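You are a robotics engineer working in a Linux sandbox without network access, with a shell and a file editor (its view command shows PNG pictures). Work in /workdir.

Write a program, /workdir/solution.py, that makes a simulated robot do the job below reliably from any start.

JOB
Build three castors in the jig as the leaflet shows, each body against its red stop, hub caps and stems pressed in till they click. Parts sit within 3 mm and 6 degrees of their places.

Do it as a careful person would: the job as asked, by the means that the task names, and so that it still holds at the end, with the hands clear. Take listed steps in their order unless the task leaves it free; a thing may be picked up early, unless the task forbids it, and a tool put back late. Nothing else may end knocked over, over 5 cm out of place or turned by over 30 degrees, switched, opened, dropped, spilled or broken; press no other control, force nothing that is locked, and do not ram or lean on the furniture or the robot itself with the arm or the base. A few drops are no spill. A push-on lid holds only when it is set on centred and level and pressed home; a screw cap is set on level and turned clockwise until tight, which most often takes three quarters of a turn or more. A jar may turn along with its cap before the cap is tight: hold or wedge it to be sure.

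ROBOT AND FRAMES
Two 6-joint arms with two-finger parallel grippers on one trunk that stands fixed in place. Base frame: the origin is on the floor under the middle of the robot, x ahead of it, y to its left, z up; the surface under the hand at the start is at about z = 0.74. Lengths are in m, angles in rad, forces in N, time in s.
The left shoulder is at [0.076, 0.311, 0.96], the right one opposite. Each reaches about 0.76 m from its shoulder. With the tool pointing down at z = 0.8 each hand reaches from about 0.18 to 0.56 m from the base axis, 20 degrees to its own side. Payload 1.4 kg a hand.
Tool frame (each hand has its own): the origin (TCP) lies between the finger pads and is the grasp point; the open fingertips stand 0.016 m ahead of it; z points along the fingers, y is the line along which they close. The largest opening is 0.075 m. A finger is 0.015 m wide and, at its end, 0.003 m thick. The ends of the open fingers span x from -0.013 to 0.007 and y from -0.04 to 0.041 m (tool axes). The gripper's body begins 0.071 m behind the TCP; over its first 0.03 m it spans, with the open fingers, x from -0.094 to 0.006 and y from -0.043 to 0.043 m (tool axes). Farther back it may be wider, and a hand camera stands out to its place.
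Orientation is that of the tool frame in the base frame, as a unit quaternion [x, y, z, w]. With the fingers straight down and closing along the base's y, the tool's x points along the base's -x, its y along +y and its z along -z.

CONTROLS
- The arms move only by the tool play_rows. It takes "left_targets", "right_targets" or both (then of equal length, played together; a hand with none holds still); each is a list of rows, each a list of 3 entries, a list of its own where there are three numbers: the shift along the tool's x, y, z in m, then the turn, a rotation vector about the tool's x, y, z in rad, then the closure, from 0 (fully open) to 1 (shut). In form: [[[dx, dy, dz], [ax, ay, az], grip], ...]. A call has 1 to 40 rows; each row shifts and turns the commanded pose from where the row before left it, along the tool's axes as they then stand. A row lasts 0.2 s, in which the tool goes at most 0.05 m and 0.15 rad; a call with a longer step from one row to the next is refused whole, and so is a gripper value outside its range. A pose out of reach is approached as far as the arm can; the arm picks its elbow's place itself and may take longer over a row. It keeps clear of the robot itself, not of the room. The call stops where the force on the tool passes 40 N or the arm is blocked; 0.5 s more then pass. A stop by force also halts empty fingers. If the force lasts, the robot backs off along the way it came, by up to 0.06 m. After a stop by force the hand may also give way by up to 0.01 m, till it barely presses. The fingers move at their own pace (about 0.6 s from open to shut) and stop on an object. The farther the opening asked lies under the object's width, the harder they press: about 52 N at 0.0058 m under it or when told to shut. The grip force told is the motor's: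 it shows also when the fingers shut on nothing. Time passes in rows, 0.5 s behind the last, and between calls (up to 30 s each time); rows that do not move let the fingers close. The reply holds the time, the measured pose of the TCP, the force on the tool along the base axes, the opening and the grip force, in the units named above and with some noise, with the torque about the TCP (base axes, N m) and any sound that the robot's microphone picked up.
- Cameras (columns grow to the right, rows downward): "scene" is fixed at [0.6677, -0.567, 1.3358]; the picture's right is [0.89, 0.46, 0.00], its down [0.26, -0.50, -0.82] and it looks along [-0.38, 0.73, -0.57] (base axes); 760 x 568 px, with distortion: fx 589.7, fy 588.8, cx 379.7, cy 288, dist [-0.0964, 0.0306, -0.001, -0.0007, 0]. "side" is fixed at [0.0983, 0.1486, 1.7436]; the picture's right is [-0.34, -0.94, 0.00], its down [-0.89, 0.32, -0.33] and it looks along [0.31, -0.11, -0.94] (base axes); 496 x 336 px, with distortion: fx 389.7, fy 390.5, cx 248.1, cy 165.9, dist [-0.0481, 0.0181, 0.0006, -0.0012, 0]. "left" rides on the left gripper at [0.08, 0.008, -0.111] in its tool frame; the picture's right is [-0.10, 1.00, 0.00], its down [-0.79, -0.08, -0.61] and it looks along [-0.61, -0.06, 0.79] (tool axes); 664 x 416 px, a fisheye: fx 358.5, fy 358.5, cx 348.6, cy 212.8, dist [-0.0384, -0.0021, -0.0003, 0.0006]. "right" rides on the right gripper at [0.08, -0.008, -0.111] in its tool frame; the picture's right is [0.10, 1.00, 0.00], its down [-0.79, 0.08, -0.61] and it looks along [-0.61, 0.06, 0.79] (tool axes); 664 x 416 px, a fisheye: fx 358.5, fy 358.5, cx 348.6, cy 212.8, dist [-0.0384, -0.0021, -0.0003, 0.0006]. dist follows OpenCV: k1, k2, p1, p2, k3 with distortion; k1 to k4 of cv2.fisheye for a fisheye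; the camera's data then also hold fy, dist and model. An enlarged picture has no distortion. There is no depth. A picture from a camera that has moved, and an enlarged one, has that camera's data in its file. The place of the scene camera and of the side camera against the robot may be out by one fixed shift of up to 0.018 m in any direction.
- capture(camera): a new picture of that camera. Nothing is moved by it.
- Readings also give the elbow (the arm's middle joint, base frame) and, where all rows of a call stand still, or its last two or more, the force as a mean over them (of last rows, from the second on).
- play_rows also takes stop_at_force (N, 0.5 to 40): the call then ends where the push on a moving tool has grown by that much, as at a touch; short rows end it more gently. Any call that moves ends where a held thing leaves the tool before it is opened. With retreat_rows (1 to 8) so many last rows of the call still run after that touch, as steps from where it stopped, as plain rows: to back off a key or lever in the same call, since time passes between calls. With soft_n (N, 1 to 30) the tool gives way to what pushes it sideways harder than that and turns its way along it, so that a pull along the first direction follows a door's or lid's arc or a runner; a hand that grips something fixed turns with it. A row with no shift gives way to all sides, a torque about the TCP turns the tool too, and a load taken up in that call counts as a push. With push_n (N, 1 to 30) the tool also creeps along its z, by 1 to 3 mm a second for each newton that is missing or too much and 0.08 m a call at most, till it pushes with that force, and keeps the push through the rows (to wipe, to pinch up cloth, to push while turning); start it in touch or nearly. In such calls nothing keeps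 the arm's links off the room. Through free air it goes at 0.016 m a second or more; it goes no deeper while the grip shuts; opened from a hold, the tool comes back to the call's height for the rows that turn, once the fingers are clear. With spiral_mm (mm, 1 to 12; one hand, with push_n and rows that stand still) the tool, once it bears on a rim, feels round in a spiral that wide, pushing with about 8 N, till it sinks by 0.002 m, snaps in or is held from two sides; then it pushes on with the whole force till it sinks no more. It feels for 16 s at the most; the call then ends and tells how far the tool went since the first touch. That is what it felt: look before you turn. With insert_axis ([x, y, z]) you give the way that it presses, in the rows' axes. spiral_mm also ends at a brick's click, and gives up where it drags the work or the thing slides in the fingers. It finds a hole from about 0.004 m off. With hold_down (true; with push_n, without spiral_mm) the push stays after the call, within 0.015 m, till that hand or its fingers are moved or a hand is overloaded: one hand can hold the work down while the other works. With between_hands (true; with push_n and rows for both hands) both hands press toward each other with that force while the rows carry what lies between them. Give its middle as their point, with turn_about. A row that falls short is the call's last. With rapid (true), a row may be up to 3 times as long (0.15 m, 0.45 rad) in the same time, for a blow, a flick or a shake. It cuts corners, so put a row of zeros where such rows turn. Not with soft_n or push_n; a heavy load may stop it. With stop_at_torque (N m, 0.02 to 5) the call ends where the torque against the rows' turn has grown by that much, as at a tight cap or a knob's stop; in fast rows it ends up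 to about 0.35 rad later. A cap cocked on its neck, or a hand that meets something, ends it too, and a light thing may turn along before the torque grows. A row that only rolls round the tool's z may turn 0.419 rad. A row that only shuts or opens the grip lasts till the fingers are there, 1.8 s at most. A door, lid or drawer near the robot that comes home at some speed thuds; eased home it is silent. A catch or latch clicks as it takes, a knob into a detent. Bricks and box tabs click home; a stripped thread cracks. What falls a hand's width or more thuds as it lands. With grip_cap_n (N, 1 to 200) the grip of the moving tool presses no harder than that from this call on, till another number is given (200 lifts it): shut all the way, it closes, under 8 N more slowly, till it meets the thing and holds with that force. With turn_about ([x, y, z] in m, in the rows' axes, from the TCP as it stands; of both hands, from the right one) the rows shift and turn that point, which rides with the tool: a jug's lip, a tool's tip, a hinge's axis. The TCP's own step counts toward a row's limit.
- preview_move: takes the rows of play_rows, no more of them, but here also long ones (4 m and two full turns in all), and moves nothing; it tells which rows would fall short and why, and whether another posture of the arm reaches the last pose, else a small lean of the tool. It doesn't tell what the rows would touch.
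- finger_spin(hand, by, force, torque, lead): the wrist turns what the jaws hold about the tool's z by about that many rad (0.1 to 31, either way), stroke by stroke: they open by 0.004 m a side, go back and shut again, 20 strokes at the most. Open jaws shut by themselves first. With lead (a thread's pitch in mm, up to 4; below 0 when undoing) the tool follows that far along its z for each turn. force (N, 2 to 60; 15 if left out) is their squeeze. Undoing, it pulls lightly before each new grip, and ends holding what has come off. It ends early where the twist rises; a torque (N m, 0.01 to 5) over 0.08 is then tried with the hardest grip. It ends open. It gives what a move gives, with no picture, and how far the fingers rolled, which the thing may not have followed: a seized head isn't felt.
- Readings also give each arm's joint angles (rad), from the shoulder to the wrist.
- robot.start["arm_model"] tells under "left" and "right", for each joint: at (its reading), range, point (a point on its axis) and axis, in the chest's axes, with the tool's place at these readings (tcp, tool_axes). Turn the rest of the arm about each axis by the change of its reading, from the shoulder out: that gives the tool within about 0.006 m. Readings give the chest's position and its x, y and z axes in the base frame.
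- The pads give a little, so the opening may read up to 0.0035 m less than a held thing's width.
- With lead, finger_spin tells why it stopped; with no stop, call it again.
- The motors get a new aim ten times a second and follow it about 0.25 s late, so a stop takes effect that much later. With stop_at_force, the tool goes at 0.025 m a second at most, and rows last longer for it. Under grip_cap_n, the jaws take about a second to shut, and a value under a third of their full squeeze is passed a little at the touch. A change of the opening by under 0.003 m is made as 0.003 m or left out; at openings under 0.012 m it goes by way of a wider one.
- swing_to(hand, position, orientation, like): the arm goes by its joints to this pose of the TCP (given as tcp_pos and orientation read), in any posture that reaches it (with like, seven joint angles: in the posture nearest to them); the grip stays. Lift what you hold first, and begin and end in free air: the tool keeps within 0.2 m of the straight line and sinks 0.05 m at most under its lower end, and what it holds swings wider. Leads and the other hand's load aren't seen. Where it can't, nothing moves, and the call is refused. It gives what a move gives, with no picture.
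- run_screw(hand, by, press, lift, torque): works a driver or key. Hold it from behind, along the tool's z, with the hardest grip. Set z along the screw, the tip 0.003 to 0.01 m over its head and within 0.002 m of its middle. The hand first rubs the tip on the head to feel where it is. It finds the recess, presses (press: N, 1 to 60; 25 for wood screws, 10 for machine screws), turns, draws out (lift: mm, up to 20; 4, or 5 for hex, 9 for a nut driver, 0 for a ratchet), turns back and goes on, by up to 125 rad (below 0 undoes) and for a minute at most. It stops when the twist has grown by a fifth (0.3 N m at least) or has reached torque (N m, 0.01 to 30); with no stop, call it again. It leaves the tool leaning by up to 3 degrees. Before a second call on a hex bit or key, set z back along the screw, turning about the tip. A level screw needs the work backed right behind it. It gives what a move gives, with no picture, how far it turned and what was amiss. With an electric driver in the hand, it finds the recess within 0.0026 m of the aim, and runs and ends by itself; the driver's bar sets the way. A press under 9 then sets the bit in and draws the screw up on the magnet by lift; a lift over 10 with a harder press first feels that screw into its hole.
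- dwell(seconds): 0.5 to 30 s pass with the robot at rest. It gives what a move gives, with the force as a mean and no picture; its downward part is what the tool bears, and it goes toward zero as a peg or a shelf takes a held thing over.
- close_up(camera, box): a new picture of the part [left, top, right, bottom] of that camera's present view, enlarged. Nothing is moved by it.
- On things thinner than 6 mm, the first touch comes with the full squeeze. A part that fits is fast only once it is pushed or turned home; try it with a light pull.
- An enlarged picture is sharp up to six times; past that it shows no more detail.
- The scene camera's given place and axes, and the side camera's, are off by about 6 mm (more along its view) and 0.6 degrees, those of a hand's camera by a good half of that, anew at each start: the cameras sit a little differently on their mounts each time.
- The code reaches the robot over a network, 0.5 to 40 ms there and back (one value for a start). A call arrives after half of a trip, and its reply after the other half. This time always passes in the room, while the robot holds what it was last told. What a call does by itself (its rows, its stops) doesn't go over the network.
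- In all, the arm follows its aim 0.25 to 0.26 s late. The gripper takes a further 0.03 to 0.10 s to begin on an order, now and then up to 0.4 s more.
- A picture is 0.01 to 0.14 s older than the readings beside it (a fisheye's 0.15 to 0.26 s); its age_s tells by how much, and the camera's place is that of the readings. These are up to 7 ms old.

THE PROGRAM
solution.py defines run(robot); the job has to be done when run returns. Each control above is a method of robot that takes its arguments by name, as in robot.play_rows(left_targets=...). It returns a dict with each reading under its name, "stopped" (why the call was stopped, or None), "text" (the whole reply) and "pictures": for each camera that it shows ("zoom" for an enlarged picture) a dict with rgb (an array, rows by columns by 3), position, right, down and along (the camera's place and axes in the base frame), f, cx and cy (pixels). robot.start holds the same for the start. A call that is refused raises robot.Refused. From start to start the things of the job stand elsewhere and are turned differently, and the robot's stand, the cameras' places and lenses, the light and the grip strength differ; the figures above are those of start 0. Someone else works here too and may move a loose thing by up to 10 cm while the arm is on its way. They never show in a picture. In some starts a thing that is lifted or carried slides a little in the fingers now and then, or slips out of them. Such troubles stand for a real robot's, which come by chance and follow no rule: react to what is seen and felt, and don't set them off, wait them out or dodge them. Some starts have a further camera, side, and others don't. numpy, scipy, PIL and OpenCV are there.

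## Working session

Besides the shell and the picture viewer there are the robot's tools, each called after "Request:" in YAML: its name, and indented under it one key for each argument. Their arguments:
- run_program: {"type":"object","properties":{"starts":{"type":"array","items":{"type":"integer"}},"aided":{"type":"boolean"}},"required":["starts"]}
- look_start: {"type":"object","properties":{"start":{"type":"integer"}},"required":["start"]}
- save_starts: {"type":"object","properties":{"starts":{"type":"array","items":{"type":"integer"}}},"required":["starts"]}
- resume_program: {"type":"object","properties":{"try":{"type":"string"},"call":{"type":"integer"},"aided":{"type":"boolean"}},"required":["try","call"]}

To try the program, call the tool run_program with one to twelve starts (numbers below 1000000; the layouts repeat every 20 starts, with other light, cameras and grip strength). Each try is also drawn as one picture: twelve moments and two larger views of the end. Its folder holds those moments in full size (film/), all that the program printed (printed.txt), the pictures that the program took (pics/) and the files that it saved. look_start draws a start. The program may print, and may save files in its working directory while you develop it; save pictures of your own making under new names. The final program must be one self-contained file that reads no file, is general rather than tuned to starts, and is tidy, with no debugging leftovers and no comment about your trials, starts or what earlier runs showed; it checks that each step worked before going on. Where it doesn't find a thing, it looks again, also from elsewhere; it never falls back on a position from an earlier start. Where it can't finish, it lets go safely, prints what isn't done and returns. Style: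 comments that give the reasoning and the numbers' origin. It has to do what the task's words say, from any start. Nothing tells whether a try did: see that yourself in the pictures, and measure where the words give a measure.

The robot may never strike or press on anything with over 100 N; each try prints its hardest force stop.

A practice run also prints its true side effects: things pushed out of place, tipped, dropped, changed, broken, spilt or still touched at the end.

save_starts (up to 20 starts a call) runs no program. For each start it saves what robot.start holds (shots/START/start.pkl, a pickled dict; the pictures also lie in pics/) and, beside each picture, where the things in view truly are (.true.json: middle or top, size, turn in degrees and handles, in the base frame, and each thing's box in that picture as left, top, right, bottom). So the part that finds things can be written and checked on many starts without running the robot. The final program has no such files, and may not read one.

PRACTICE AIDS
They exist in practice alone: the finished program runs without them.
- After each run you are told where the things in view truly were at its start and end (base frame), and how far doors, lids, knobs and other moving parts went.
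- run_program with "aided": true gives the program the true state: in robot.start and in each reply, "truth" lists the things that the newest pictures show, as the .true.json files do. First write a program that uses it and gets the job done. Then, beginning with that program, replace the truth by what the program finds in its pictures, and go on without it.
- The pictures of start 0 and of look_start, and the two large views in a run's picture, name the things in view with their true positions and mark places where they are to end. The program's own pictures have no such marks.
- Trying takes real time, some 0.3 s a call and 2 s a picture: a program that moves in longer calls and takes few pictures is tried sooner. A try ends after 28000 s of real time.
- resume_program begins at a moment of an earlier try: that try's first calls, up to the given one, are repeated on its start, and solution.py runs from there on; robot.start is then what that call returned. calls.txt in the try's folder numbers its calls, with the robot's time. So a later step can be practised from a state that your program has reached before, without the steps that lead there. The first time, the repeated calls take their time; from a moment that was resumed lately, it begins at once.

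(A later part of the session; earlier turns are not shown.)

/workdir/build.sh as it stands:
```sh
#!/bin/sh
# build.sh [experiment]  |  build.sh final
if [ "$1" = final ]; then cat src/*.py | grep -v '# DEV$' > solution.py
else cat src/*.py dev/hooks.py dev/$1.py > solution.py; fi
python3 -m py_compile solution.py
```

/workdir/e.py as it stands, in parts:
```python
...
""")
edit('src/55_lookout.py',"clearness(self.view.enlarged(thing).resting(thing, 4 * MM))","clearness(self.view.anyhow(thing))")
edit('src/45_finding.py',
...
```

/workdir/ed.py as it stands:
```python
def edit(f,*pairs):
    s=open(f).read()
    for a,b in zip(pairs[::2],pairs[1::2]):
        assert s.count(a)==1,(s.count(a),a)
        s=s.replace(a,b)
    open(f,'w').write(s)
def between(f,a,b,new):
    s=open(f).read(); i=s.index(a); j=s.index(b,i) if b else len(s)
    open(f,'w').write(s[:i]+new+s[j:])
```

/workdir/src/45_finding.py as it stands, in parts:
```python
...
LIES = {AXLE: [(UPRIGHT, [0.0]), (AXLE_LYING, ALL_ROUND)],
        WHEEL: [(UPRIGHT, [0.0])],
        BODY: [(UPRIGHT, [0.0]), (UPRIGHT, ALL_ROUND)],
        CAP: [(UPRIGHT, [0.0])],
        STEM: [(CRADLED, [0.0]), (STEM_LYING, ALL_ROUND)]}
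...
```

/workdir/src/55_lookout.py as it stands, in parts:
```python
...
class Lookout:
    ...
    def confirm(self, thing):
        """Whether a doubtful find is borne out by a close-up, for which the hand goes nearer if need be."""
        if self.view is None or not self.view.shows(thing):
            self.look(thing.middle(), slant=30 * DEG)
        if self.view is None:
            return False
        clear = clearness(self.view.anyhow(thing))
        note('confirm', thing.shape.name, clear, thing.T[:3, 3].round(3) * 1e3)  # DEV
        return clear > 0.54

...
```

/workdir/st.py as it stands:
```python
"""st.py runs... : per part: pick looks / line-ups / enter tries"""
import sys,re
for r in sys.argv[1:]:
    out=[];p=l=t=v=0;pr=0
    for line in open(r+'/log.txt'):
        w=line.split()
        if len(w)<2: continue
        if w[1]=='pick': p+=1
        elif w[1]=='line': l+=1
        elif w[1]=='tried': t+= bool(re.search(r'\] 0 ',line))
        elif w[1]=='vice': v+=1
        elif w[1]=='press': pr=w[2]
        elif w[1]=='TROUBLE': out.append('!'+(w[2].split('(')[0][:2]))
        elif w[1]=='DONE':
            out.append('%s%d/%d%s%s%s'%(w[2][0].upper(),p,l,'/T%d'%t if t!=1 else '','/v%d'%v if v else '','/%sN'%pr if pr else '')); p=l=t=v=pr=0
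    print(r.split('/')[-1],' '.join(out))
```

Request:
run_program:
  starts: [41,44,62,65,66,67]

```text
start 41: the program ran to its end; ended at 1091 s after 645 calls; force stops 0; side effects: none; picture: runs/034_start41/film.png
truly, at the start (base frame, m): castor axle middle [0.319, 0.018, 0.78], turned 30.0 degrees; castor wheel middle [0.35, 0.415, 0.757], turned -90.0 degrees; castor wheel middle [0.331, 0.26, 0.757], turned -40.0 degrees; castor body middle [0.36, -0.062, 0.758], turned -90.0 degrees; castor axle middle [0.323, -0.185, 0.772], turned 119.0 degrees; castor wheel middle [0.43, 0.415, 0.757], turned -90.0 degrees; castor wheel middle [0.43, 0.335, 0.757], turned -90.0 degrees; castor body middle [0.45, -0.062, 0.758], turned -90.0 degrees; castor axle middle [0.547, -0.214, 0.747], turned -178.0 degrees; castor wheel middle [0.522, 0.445, 0.757], turned -118.0 degrees; castor wheel middle [0.51, 0.335, 0.757], turned -90.0 degrees; castor body middle [0.54, -0.062, 0.758], turned -90.0 degrees; hub cap middle [0.6, 0.19, 0.755], turned -90.0 degrees; castor stem middle [0.592, 0.406, 0.766], turned -90.0 degrees; hub cap middle [0.6, 0.13, 0.755], turned -90.0 degrees; castor stem middle [0.592, 0.351, 0.766], turned -90.0 degrees
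truly, at the end (base frame, m): castor axle middle [0.47, 0.055, 0.79], turned 56.0 degrees; castor wheel middle [0.47, 0.235, 0.77], turned -175.0 degrees; castor wheel middle [0.47, 0.145, 0.805], turned -53.0 degrees; castor body middle [0.46, 0.048, 0.788], turned -91.0 degrees; castor axle middle [0.47, 0.145, 0.79], turned 152.0 degrees; castor wheel middle [0.47, 0.055, 0.77], turned -162.0 degrees; castor wheel middle [0.47, 0.145, 0.77], turned -162.0 degrees; castor body middle [0.46, 0.138, 0.788], turned -91.0 degrees; castor axle middle [0.47, 0.235, 0.79], turned -95.0 degrees; castor wheel middle [0.471, 0.235, 0.805], turned -155.0 degrees; castor wheel middle [0.47, 0.055, 0.805], turned -116.0 degrees; castor body middle [0.461, 0.228, 0.788], turned -91.0 degrees; hub cap middle [0.47, 0.055, 0.821], turned -67.0 degrees; castor stem middle [0.427, 0.123, 0.788], turned -91.0 degrees; hub cap middle [0.47, 0.145, 0.821], turned -54.0 degrees; castor stem middle [0.427, 0.213, 0.788], turned -91.0 degrees

start 44: the program ran to its end; ended at 1038 s after 637 calls; force stops 0; side effects: none; picture: runs/034_start44/film.png
truly, at the start (base frame, m): castor axle middle [0.322, -0.091, 0.78], turned 134.0 degrees; castor wheel middle [0.264, 0.508, 0.757], turned 137.0 degrees; castor wheel middle [0.264, 0.387, 0.757], turned 52.0 degrees; castor body middle [0.289, 0.009, 0.758], turned -90.0 degrees; castor axle middle [0.344, -0.057, 0.78], turned -2.0 degrees; castor wheel middle [0.359, 0.486, 0.757], turned -90.0 degrees; castor wheel middle [0.359, 0.406, 0.757], turned -90.0 degrees; castor body middle [0.379, 0.009, 0.758], turned -90.0 degrees; castor axle middle [0.504, -0.094, 0.78], turned -49.0 degrees; castor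 wheel middle [0.439, 0.486, 0.757], turned -90.0 degrees; castor wheel middle [0.439, 0.406, 0.757], turned -90.0 degrees; castor body middle [0.469, 0.009, 0.758], turned -90.0 degrees; hub cap middle [0.529, 0.261, 0.755], turned -90.0 degrees; castor stem middle [0.521, 0.476, 0.766], turned -90.0 degrees; hub cap middle [0.529, 0.201, 0.755], turned -90.0 degrees; castor stem middle [0.521, 0.421, 0.766], turned -90.0 degrees
truly, at the end (base frame, m): castor axle middle [0.4, 0.216, 0.79], turned 180.0 degrees; castor wheel middle [0.399, 0.305, 0.77], turned 28.0 degrees; castor wheel middle [0.399, 0.305, 0.805], turned -9.0 degrees; castor body middle [0.39, 0.298, 0.788], turned -91.0 degrees; castor axle middle [0.399, 0.126, 0.79], turned 23.0 degrees; castor wheel middle [0.399, 0.126, 0.77], turned 175.0 degrees; castor wheel middle [0.4, 0.216, 0.77], turned -151.0 degrees; castor body middle [0.389, 0.118, 0.788], turned -90.0 degrees; castor axle middle [0.399, 0.305, 0.79], turned -3.0 degrees; castor wheel middle [0.4, 0.216, 0.805], turned -128.0 degrees; castor wheel middle [0.399, 0.125, 0.806], turned -126.0 degrees; castor body middle [0.389, 0.209, 0.788], turned -92.0 degrees; hub cap middle [0.399, 0.126, 0.821], turned -103.0 degrees; castor stem middle [0.356, 0.282, 0.788], turned -91.0 degrees; hub cap middle [0.4, 0.216, 0.821], turned -90.0 degrees; castor stem middle [0.356, 0.195, 0.788], turned -92.0 degrees

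start 62: the program ran to its end; ended at 1155 s after 652 calls; force stops 0; side effects: none; picture: runs/034_start62/film.png
truly, at the start (base frame, m): castor axle middle [0.299, -0.09, 0.78], turned -139.0 degrees; castor wheel middle [0.279, 0.486, 0.757], turned -90.0 degrees; castor wheel middle [0.269, 0.346, 0.757], turned 102.0 degrees; castor body middle [0.289, 0.009, 0.758], turned -90.0 degrees; castor axle middle [0.566, -0.013, 0.78], turned 178.0 degrees; castor wheel middle [0.578, 0.517, 0.757], turned 125.0 degrees; castor wheel middle [0.359, 0.406, 0.757], turned -90.0 degrees; castor body middle [0.379, 0.009, 0.758], turned -90.0 degrees; castor axle middle [0.473, -0.149, 0.747], turned 1.0 degrees; castor wheel middle [0.412, 0.511, 0.757], turned 96.0 degrees; castor wheel middle [0.439, 0.406, 0.757], turned -90.0 degrees; castor body middle [0.469, 0.009, 0.758], turned -90.0 degrees; hub cap middle [0.529, 0.261, 0.755], turned -90.0 degrees; castor stem middle [0.521, 0.476, 0.766], turned -90.0 degrees; hub cap middle [0.529, 0.201, 0.755], turned -90.0 degrees; castor stem middle [0.521, 0.421, 0.766], turned -90.0 degrees
truly, at the end (base frame, m): castor axle middle [0.399, 0.126, 0.79], turned -103.0 degrees; castor wheel middle [0.399, 0.306, 0.77], turned 162.0 degrees; castor wheel middle [0.4, 0.216, 0.805], turned 28.0 degrees; castor body middle [0.39, 0.299, 0.788], turned -91.0 degrees; castor axle middle [0.4, 0.216, 0.79], turned -158.0 degrees; castor wheel middle [0.4, 0.306, 0.805], turned 101.0 degrees; castor wheel middle [0.399, 0.216, 0.77], turned -162.0 degrees; castor body middle [0.39, 0.12, 0.788], turned -91.0 degrees; castor wheel middle [0.399, 0.126, 0.805], turned 35.0 degrees;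 castor wheel middle [0.399, 0.126, 0.77], turned -162.0 degrees; castor body middle [0.39, 0.209, 0.788], turned -91.0 degrees; hub cap middle [0.399, 0.126, 0.821], turned -114.0 degrees; castor stem middle [0.356, 0.284, 0.788], turned -91.0 degrees; hub cap middle [0.4, 0.216, 0.821], turned -89.0 degrees; castor stem middle [0.356, 0.194, 0.788], turned -91.0 degrees; hub cap middle [0.399, 0.306, 0.821], turned -76.0 degrees

start 65: the program ran to its end; ended at 1047 s after 606 calls; force stops 0; side effects: none; picture: runs/034_start65/film.png
truly, at the start (base frame, m): castor axle middle [0.343, -0.105, 0.747], turned 178.0 degrees; castor wheel middle [0.314, 0.521, 0.757], turned -90.0 degrees; castor wheel middle [0.314, 0.406, 0.757], turned 48.0 degrees; castor body middle [0.324, 0.044, 0.758], turned -90.0 degrees; castor axle middle [0.301, -0.047, 0.78], turned -47.0 degrees; castor wheel middle [0.394, 0.521, 0.757], turned -90.0 degrees; castor wheel middle [0.394, 0.441, 0.757], turned -90.0 degrees; castor body middle [0.414, 0.044, 0.758], turned -90.0 degrees; castor axle middle [0.28, 0.105, 0.78], turned -95.0 degrees; castor wheel middle [0.474, 0.521, 0.757], turned -90.0 degrees; castor wheel middle [0.627, 0.541, 0.757], turned -19.0 degrees; castor body middle [0.504, 0.044, 0.758], turned -90.0 degrees; hub cap middle [0.564, 0.296, 0.755], turned -90.0 degrees; castor stem middle [0.556, 0.512, 0.766], turned -90.0 degrees; hub cap middle [0.564, 0.236, 0.755], turned -90.0 degrees; castor stem middle [0.556, 0.457, 0.766], turned -90.0 degrees
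truly, at the end (base frame, m): castor axle middle [0.435, 0.341, 0.79], turned -52.0 degrees; castor wheel middle [0.434, 0.251, 0.77], turned -174.0 degrees; castor wheel middle [0.434, 0.341, 0.77], turned -24.0 degrees; castor body middle [0.425, 0.334, 0.788], turned -91.0 degrees; castor axle middle [0.435, 0.251, 0.79], turned -1.0 degrees; castor wheel middle [0.435, 0.162, 0.805], turned -151.0 degrees; castor wheel middle [0.435, 0.161, 0.77], turned -174.0 degrees; castor body middle [0.424, 0.155, 0.788], turned -92.0 degrees; castor axle middle [0.435, 0.161, 0.79], turned -70.0 degrees; castor wheel middle [0.435, 0.251, 0.805], turned -126.0 degrees; castor wheel middle [0.435, 0.341, 0.805], turned -32.0 degrees; castor body middle [0.425, 0.244, 0.788], turned -91.0 degrees; hub cap middle [0.435, 0.161, 0.821], turned -114.0 degrees; castor stem middle [0.391, 0.318, 0.788], turned -91.0 degrees; hub cap middle [0.435, 0.251, 0.821], turned -90.0 degrees; castor stem middle [0.392, 0.228, 0.788], turned -91.0 degrees

start 66: the program ran to its end; ended at 1010 s after 592 calls; force stops 0; side effects: none; picture: runs/034_start66/film.png
truly, at the start (base frame, m): castor axle middle [0.276, -0.034, 0.78], turned 12.0 degrees; castor wheel middle [0.314, 0.521, 0.757], turned -90.0 degrees; castor wheel middle [0.314, 0.441, 0.757], turned -90.0 degrees; castor body middle [0.324, 0.044, 0.758], turned -90.0 degrees; castor axle middle [0.394, -0.029, 0.78], turned -90.0 degrees; castor wheel middle [0.394, 0.521, 0.757], turned -90.0 degrees; castor wheel middle [0.394, 0.441, 0.757], turned -90.0 degrees; castor body middle [0.414, 0.044, 0.758], turned -90.0 degrees; castor axle middle [0.36, -0.105, 0.747], turned -5.0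 degrees; castor wheel middle [0.491, 0.546, 0.757], turned 62.0 degrees; castor wheel middle [0.474, 0.441, 0.757], turned -90.0 degrees; castor body middle [0.504, 0.044, 0.758], turned -90.0 degrees; hub cap middle [0.564, 0.296, 0.755], turned -90.0 degrees; castor stem middle [0.556, 0.512, 0.766], turned -90.0 degrees; hub cap middle [0.564, 0.236, 0.755], turned -90.0 degrees; castor stem middle [0.556, 0.457, 0.766], turned -90.0 degrees
truly, at the end (base frame, m): castor axle middle [0.435, 0.161, 0.79], turned 51.0 degrees; castor wheel middle [0.434, 0.252, 0.77], turned -173.0 degrees; castor wheel middle [0.434, 0.341, 0.77], turned -163.0 degrees; castor body middle [0.425, 0.335, 0.788], turned -91.0 degrees; castor axle middle [0.435, 0.251, 0.79], turned -51.0 degrees; castor wheel middle [0.435, 0.161, 0.805], turned -151.0 degrees; castor wheel middle [0.434, 0.161, 0.77], turned -175.0 degrees; castor body middle [0.425, 0.154, 0.788], turned -91.0 degrees; castor axle middle [0.435, 0.342, 0.79], turned 170.0 degrees; castor wheel middle [0.435, 0.341, 0.805], turned 50.0 degrees; castor wheel middle [0.435, 0.251, 0.805], turned -126.0 degrees; castor body middle [0.425, 0.245, 0.788], turned -91.0 degrees; hub cap middle [0.435, 0.161, 0.821], turned -114.0 degrees; castor stem middle [0.391, 0.319, 0.788], turned -91.0 degrees; hub cap middle [0.435, 0.251, 0.821], turned -89.0 degrees; castor stem middle [0.391, 0.229, 0.788], turned -91.0 degrees

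start 67: the program ran to its end; ended at 1031 s after 601 calls; force stops 0; side effects: none; picture: runs/034_start67/film.png
truly, at the start (base frame, m): castor axle middle [0.351, -0.122, 0.78], turned 161.0 degrees; castor wheel middle [0.314, 0.45, 0.757], turned -90.0 degrees; castor wheel middle [0.314, 0.37, 0.757], turned -90.0 degrees; castor body middle [0.324, -0.027, 0.758], turned -90.0 degrees; castor axle middle [0.535, -0.097, 0.78], turned 138.0 degrees; castor wheel middle [0.394, 0.45, 0.757], turned -90.0 degrees; castor wheel middle [0.394, 0.37, 0.757], turned -90.0 degrees; castor body middle [0.414, -0.027, 0.758], turned -90.0 degrees; castor axle middle [0.286, -0.176, 0.747], turned -14.0 degrees; castor wheel middle [0.474, 0.45, 0.757], turned -90.0 degrees; castor wheel middle [0.474, 0.37, 0.757], turned -90.0 degrees; castor body middle [0.504, -0.027, 0.758], turned -90.0 degrees; hub cap middle [0.564, 0.225, 0.755], turned -90.0 degrees; castor stem middle [0.556, 0.441, 0.766], turned -90.0 degrees; hub cap middle [0.564, 0.165, 0.755], turned -90.0 degrees; castor stem middle [0.556, 0.386, 0.766], turned -90.0 degrees
truly, at the end (base frame, m): castor axle middle [0.434, 0.09, 0.79], turned -175.0 degrees; castor wheel middle [0.435, 0.271, 0.77], turned -175.0 degrees; castor wheel middle [0.435, 0.271, 0.805], turned -139.0 degrees; castor body middle [0.425, 0.264, 0.788], turned -91.0 degrees; castor axle middle [0.435, 0.181, 0.79], turned 152.0 degrees; castor wheel middle [0.434, 0.09, 0.77], turned -174.0 degrees; castor wheel middle [0.434, 0.181, 0.77], turned -160.0 degrees; castor body middle [0.424, 0.083, 0.788], turned -90.0 degrees; castor axle middle [0.435, 0.271, 0.79], turned 171.0 degrees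; castor wheel middle [0.435, 0.181, 0.805], turned -139.0 degrees; castor wheel middle [0.434, 0.09, 0.805], turned -138.0 degrees; castor body middle [0.425, 0.174, 0.788], turned -91.0 degrees; hub cap middle [0.434, 0.09, 0.821], turned -114.0 degrees; castor stem middle [0.392, 0.248, 0.788], turned -91.0 degrees; hub cap middle [0.435, 0.181, 0.821], turned -101.0 degrees; castor stem middle [0.391, 0.158, 0.788], turned -91.0 degrees
```

```bash
cd /workdir; for d in runs/034_*; do echo "== $d: $(cat $d/printed.txt | head -3) snaps: $(grep -c -i 'snap\|click' $d/calls.txt) / $(grep -i -c 'snap' $d/log.txt)"; grep 'TROUBLE\|STOPPED\|confirm\|off stop' $d/log.txt | cut -c1-150; done; cat lg.sh
```

```text
== runs/034_start41:  snaps: 0 / 6
 27 confirm wheel 0.62 [ 40. 191.   1.]
 30 confirm wheel 0.62 [-41. 191.   2.]
 33 confirm wheel 0.64 [-139.  116.    1.]
 34 confirm wheel 0.62 [-121.  271.    2.]
 37 confirm wheel 0.61 [ 52. 302.   1.]
 40 confirm wheel 0.64 [-41. 271.   2.]
 43 confirm stem 0.70 [ 99. 206.  16.]
 44 confirm stem 0.67 [ 99. 262.  17.]
 45 confirm stem 0.62 [ 99. 152.  17.]
 48 confirm axle 0.27 [-17. 290.   0.]
 52 confirm axle 0.63 [  76. -329.    2.]
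638 off stop 0.70 [0.08 0.65 0.25] -0.80
641 off stop 0.68 [0.39 1.11 0.6 ] -1.06
644 off stop 0.73 [ 0.43  0.71 -0.09] -0.86
== runs/034_start44:  snaps: 0 / 6
 27 confirm wheel 0.63 [ 40. 191.   1.]
 30 confirm wheel 0.63 [-41. 191.   2.]
 31 confirm wheel 0.63 [-41. 271.   2.]
 34 confirm wheel 0.61 [-137.  294.    3.]
 35 confirm wheel 0.62 [-137.  173.    2.]
 38 confirm wheel 0.63 [ 40. 272.   2.]
 39 confirm stem 0.74 [ 99. 207.  17.]
 42 confirm stem 0.75 [100. 262.  17.]
 43 confirm stem 0.74 [100. 151.  17.]
 46 confirm axle 0.75 [ 105. -310.    1.]
518 STOPPED stopped in row 6 (left hand): the held thing left the tool; the commanded pose is now the measured one
518 TROUBLE Stopped('stopped in row 6 (left hand): the held thing left the tool; the commanded pose is now the measured one')
527 confirm stem 0.72 [ 95. 204.  16.]
630 off stop 0.72 [0.   0.04 0.44] -0.52
633 off stop 0.66 [0.52 1.97 0.24] -2.22
636 off stop 0.72 [ 0.43 -0.42 -0.11] -0.48
== runs/034_start62:  snaps: 0 / 6
 27 confirm wheel 0.65 [ 40. 191.   1.]
 30 confirm wheel 0.61 [-129.  131.    0.]
 31 confirm wheel 0.57 [-39. 191.   1.]
 32 confirm wheel 0.61 [-120.  271.    1.]
 35 confirm wheel 0.62 [ 13. 296.   0.]
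 38 confirm wheel 0.62 [180. 299.  -2.]
 39 confirm stem 0.75 [100. 204.  15.]
 40 confirm stem 0.73 [100. 259.  15.]
 41 confirm stem 0.75 [100. 149.  16.]
 44 confirm axle 0.74 [ 167. -229.    0.]
 48 confirm axle 0.35 [  68. -386.  -11.]
 49 confirm axle 0.25 [  13. -362.   -8.]
 50 confirm axle 0.59 [  77. -336.   -0.]
252 TROUBLE Lost('a body is not where it was')
645 off stop 0.69 [0.05 1.62 0.25] -1.44
648 off stop 0.69 [ 0.33  0.87 -0.16] -1.33
651 off stop 0.72 [ 0.27  1.16 -0.34] -1.27
== runs/034_start65:  snaps: 0 / 6
 27 confirm wheel 0.63 [-41. 191.   2.]
 30 confirm wheel 0.61 [-123.  272.    3.]
 33 confirm wheel 0.62 [ 39. 272.   2.]
 36 confirm wheel 0.58 [-42. 273.   3.]
 39 confirm wheel 0.60 [-121.  156.    1.]
 42 confirm wheel 0.60 [191. 292.  -1.]
 45 confirm stem 0.75 [ 99. 261.  17.]
 46 confirm stem 0.72 [100. 151.  16.]
 47 confirm stem 0.71 [100. 206.  16.]
 50 confirm axle 0.22 [ -85. -325.   -8.]
 51 confirm axle 0.57 [ -94. -325.    2.]
599 off stop 0.68 [-0.6   1.83  0.2 ] -2.01
602 off stop 0.67 [0.07 0.2  0.26] -0.88
605 off stop 0.67 [ 0.35  0.1  -0.37] -0.62
== runs/034_start66:  snaps: 0 / 6
 27 confirm wheel 0.63 [-41. 191.   2.]
 30 confirm wheel 0.64 [ 40. 191.   1.]
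 33 confirm wheel 0.63 [-41. 272.   2.]
 36 confirm wheel 0.63 [-121.  191.    2.]
 37 confirm wheel 0.65 [-122.  271.    2.]
 40 confirm wheel 0.61 [ 56. 296.   1.]
 41 confirm stem 0.74 [100. 151.  17.]
 42 confirm stem 0.75 [ 99. 207.  18.]
 43 confirm stem 0.72 [100. 262.  18.]
 46 confirm axle 0.43 [ -70. -320.   -4.]
 47 confirm axle 0.73 [ -75. -326.    4.]
585 off stop 0.70 [-0.    1.03  0.34] -1.12
588 off stop 0.70 [0.16 1.23 0.07] -1.39
591 off stop 0.72 [ 0.2   1.13 -0.14] -1.03
== runs/034_start67:  snaps: 0 / 6
 27 confirm wheel 0.61 [ 39. 191.   1.]
 30 confirm wheel 0.63 [-41. 191.   2.]
 33 confirm wheel 0.62 [-122.  271.    2.]
 36 confirm wheel 0.63 [-41. 271.   2.]
 39 confirm wheel 0.63 [ 40. 271.   1.]
 42 confirm wheel 0.65 [-121.  191.    1.]
 45 confirm stem 0.74 [100. 206.  17.]
 46 confirm stem 0.75 [100. 151.  17.]
 47 confirm stem 0.74 [100. 262.  17.]
 50 confirm axle 0.12 [-156. -364.  -17.]
 51 confirm axle 0.58 [-145. -328.    5.]
594 off stop 0.74 [ 0.04 -0.03  0.07] -0.42
597 off stop 0.71 [ 0.24  1.04 -0.06] -1.09
600 off stop 0.70 [ 0.36  0.77 -0.29] -0.78
#!/bin/sh
# lg.sh run : digest
grep -v ' jig o\| fit o\| held o\|candidate\|fingers o' runs/$1/log.txt | cut -c1-${2:-140}
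```

View /workdir/runs/034_start62/film.png

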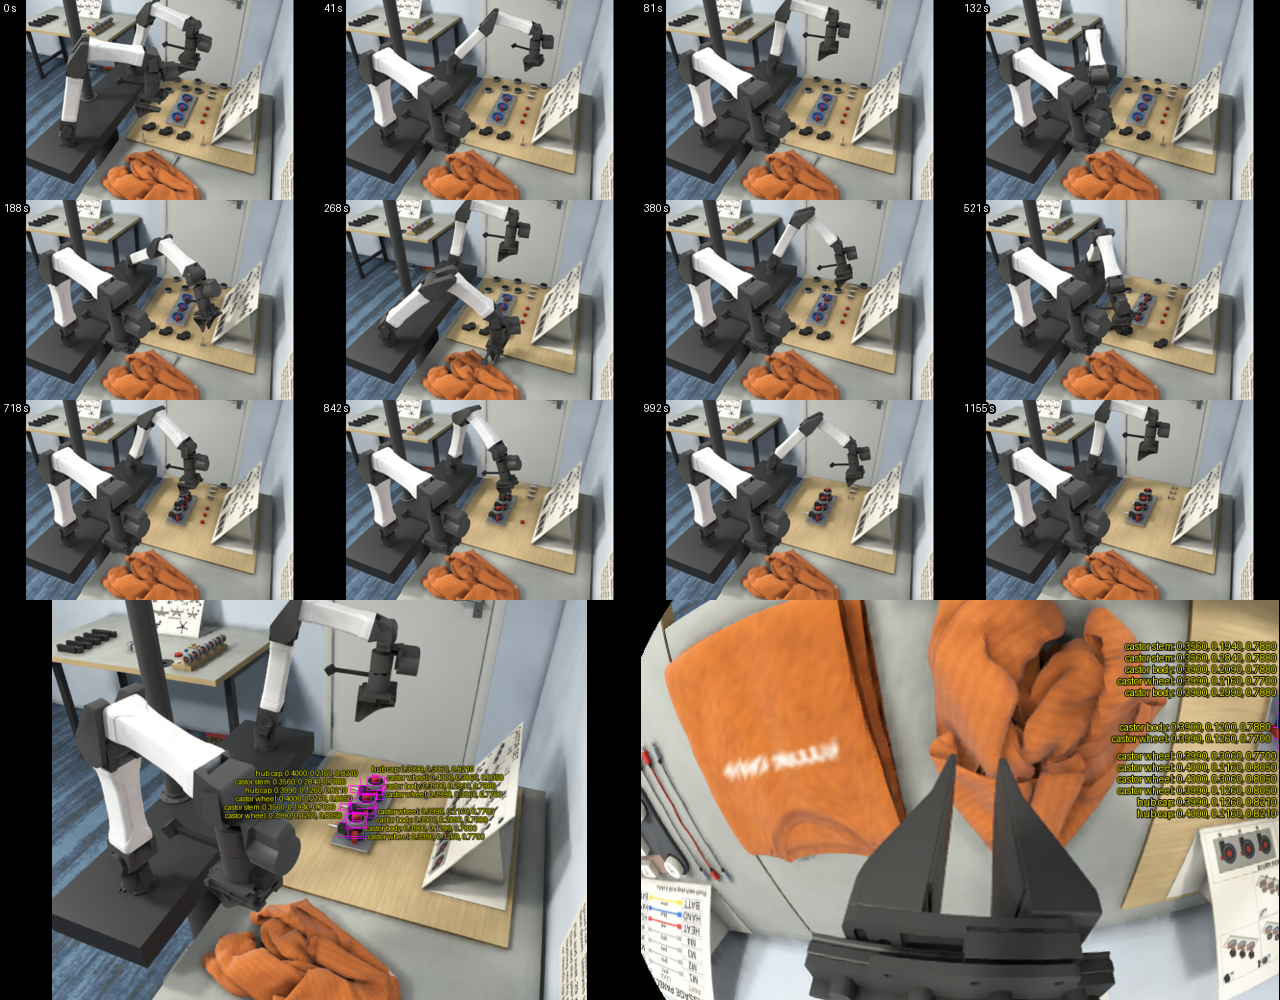

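```bash
cd /workdir && grep -h 'confirm' runs/03[0-4]_*/log.txt | awk '{print $3, $4}' | sort | uniq -c | awk '{printf "%s %s x%s; ", $2,$3,$1}'; echo; cat t3.py | head -40; python3 st.py runs/034_*
```

```text
axle 0.00 x2; axle 0.03 x1; axle 0.06 x1; axle 0.09 x4; axle 0.10 x2; axle 0.12 x2; axle 0.13 x2; axle 0.14 x2; axle 0.15 x2; axle 0.16 x2; axle 0.18 x2; axle 0.20 x1; axle 0.22 x1; axle 0.23 x1; axle 0.24 x1; axle 0.25 x1; axle 0.27 x2; axle 0.28 x1; axle 0.30 x2; axle 0.31 x1; axle 0.32 x1; axle 0.33 x1; axle 0.34 x2; axle 0.35 x1; axle 0.38 x2; axle 0.41 x1; axle 0.43 x1; axle 0.44 x1; axle 0.57 x1; axle 0.58 x2; axle 0.59 x1; axle 0.61 x1; axle 0.63 x2; axle 0.65 x1; axle 0.70 x1; axle 0.72 x2; axle 0.73 x2; axle 0.74 x1; axle 0.75 x2; axle 0.76 x1; axle 0.79 x1; body 0.00 x2; body 0.10 x1; body 0.11 x1; body 0.12 x2; body 0.20 x1; body 0.26 x1; body 0.36 x1; body 0.37 x2; body 0.38 x2; body 0.39 x1; body 0.40 x1; body 0.57 x1; cap 0.86 x1; stem 0.62 x1; stem 0.66 x1; stem 0.67 x1; stem 0.68 x2; stem 0.69 x2; stem 0.70 x3; stem 0.71 x3; stem 0.72 x5; stem 0.73 x4; stem 0.74 x7; stem 0.75 x10; stem 0.76 x3; stem 0.77 x4; stem 0.78 x1; wheel 0.57 x1; wheel 0.58 x1; wheel 0.59 x1; wheel 0.60 x5; wheel 0.61 x18; wheel 0.62 x15; wheel 0.63 x28; wheel 0.64 x16; wheel 0.65 x11; wheel 0.66 x1; wheel 0.67 x1; 
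"""re-run the confirming fits of a run with View.anyhow on the recorded pictures"""
exec(open('/workdir/ov.py').read().split("if __name__")[0])
def note(*a): pass
class FakeView(View):
    def __init__(s,d,f):
        s.pictures=[loadpic(d['file'][i]) for i in f['pics']]; s.all=list(s.pictures); s.camera=f['camera']; s.f=f
        s.cov=adjoint(s.camera)@spread(0.5*MM,0.1*DEG)**2@adjoint(s.camera).T
    def add(s,close): s.pictures=list(s.all)
    def cover(s,but=None,jig=True): return cover_of(s.f)
for r in sys.argv[1:]:
    d=load(r); L=open(r+'/log.txt').read().split('\n'); first=None
    for i,l in enumerate(L):
        w=l.split()
        if len(w)>2 and w[1]=='jig': first=None
        if len(w)>2 and w[1]=='fit' and first is None: first=int(w[2][1:].split('_')[0])
        if len(w)>2 and w[1]=='confirm' and float(w[3])<0.6:
            f=d['fit'][first]; v=FakeView(d,f); T=f['camera']@f['guess']; sh=shape_of(f)
            lie=UPRIGHT if T[2,2]>0.7 else AXLE_LYING if sh is AXLE else CRADLED if abs(T[2,2])<0.01 else STEM_LYING
            t=Thing(sh,T@inv(lie),lie); t0=time.time(); g=v.anyhow(t)
            print(r[-2:],l[:48].ljust(48),'-> %.2f'%clearness(g),(t.middle()*1e3).round(1),t.T[:3,2].round(2),'custom' if t.lie is not lie else '','%.1fs'%(time.time()-t0))
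034_start41 A1/3 A3/3 A5/1 W1/1 W1/1 W1/1 B2/4 B1/3 B3/3 W1/1 W1/1 W3/1 C1/2/12N C1/6/15N C3/2/15N S4/4/v3 S3/11/T2/v2 S1/3/v3
034_start44 A2/3 A3/5 A2/3 W1/1 W1/1 W1/1 B1/3 B4/4 B4/7 W2/3 W2/1 W1/2 C1/4/12N C1/2/15N C2/3/12N S1/6/v2 !St S5/5/v3 S1/3/v3
034_start62 A2/4/T3 A3/8 A5/3 W1/1 W2/1 W2/1 !Lo B2/7 B4/3 B1/2 W1/3 W1/1 W2/3 C1/2/15N C2/4/18N C2/2/18N S1/6/v2 S1/2/v3 S1/2/v3
034_start65 A1/4 A2/6 A4/4 W3/1 W1/2 W1/1 B1/4 B3/3 B1/2 W1/4 W2/2 W1/2 C2/3/12N C1/3/12N C1/3/12N S1/3/v2 S1/3/v3 S1/5/v2
034_start66 A2/6 A1/7 A3/4 W3/2 W1/1 W1/1 B1/3 B1/2 B1/2 W1/1 W3/2 W2/2 C2/1/15N C1/1/15N C2/1/15N S1/4/v2 S1/3/v4 S2/4/v4
034_start67 A3/2 A2/5 A6/1 W2/1 W2/1 W1/1 B1/4 B1/7 B1/1 W1/1 W3/1 W1/3 C2/4/18N C1/1/15N C4/3/18N S1/4/v2 S1/2/v2 S1/4/v3
```

```bash
cd /workdir && python3 - <<'E'
from ed import *
edit('src/55_lookout.py','        return clear > 0.54','''        # Clutter bears an outline out to 0.45 at most, or to 0.5 if the fit is free to tilt; a part to 0.57 and more.
        return clear > (0.5 if any(thing.lie is lie for lie, _ in LIES[thing.shape]) else 0.54)''')
E
./build.sh x0
```

```text
(no output)
```

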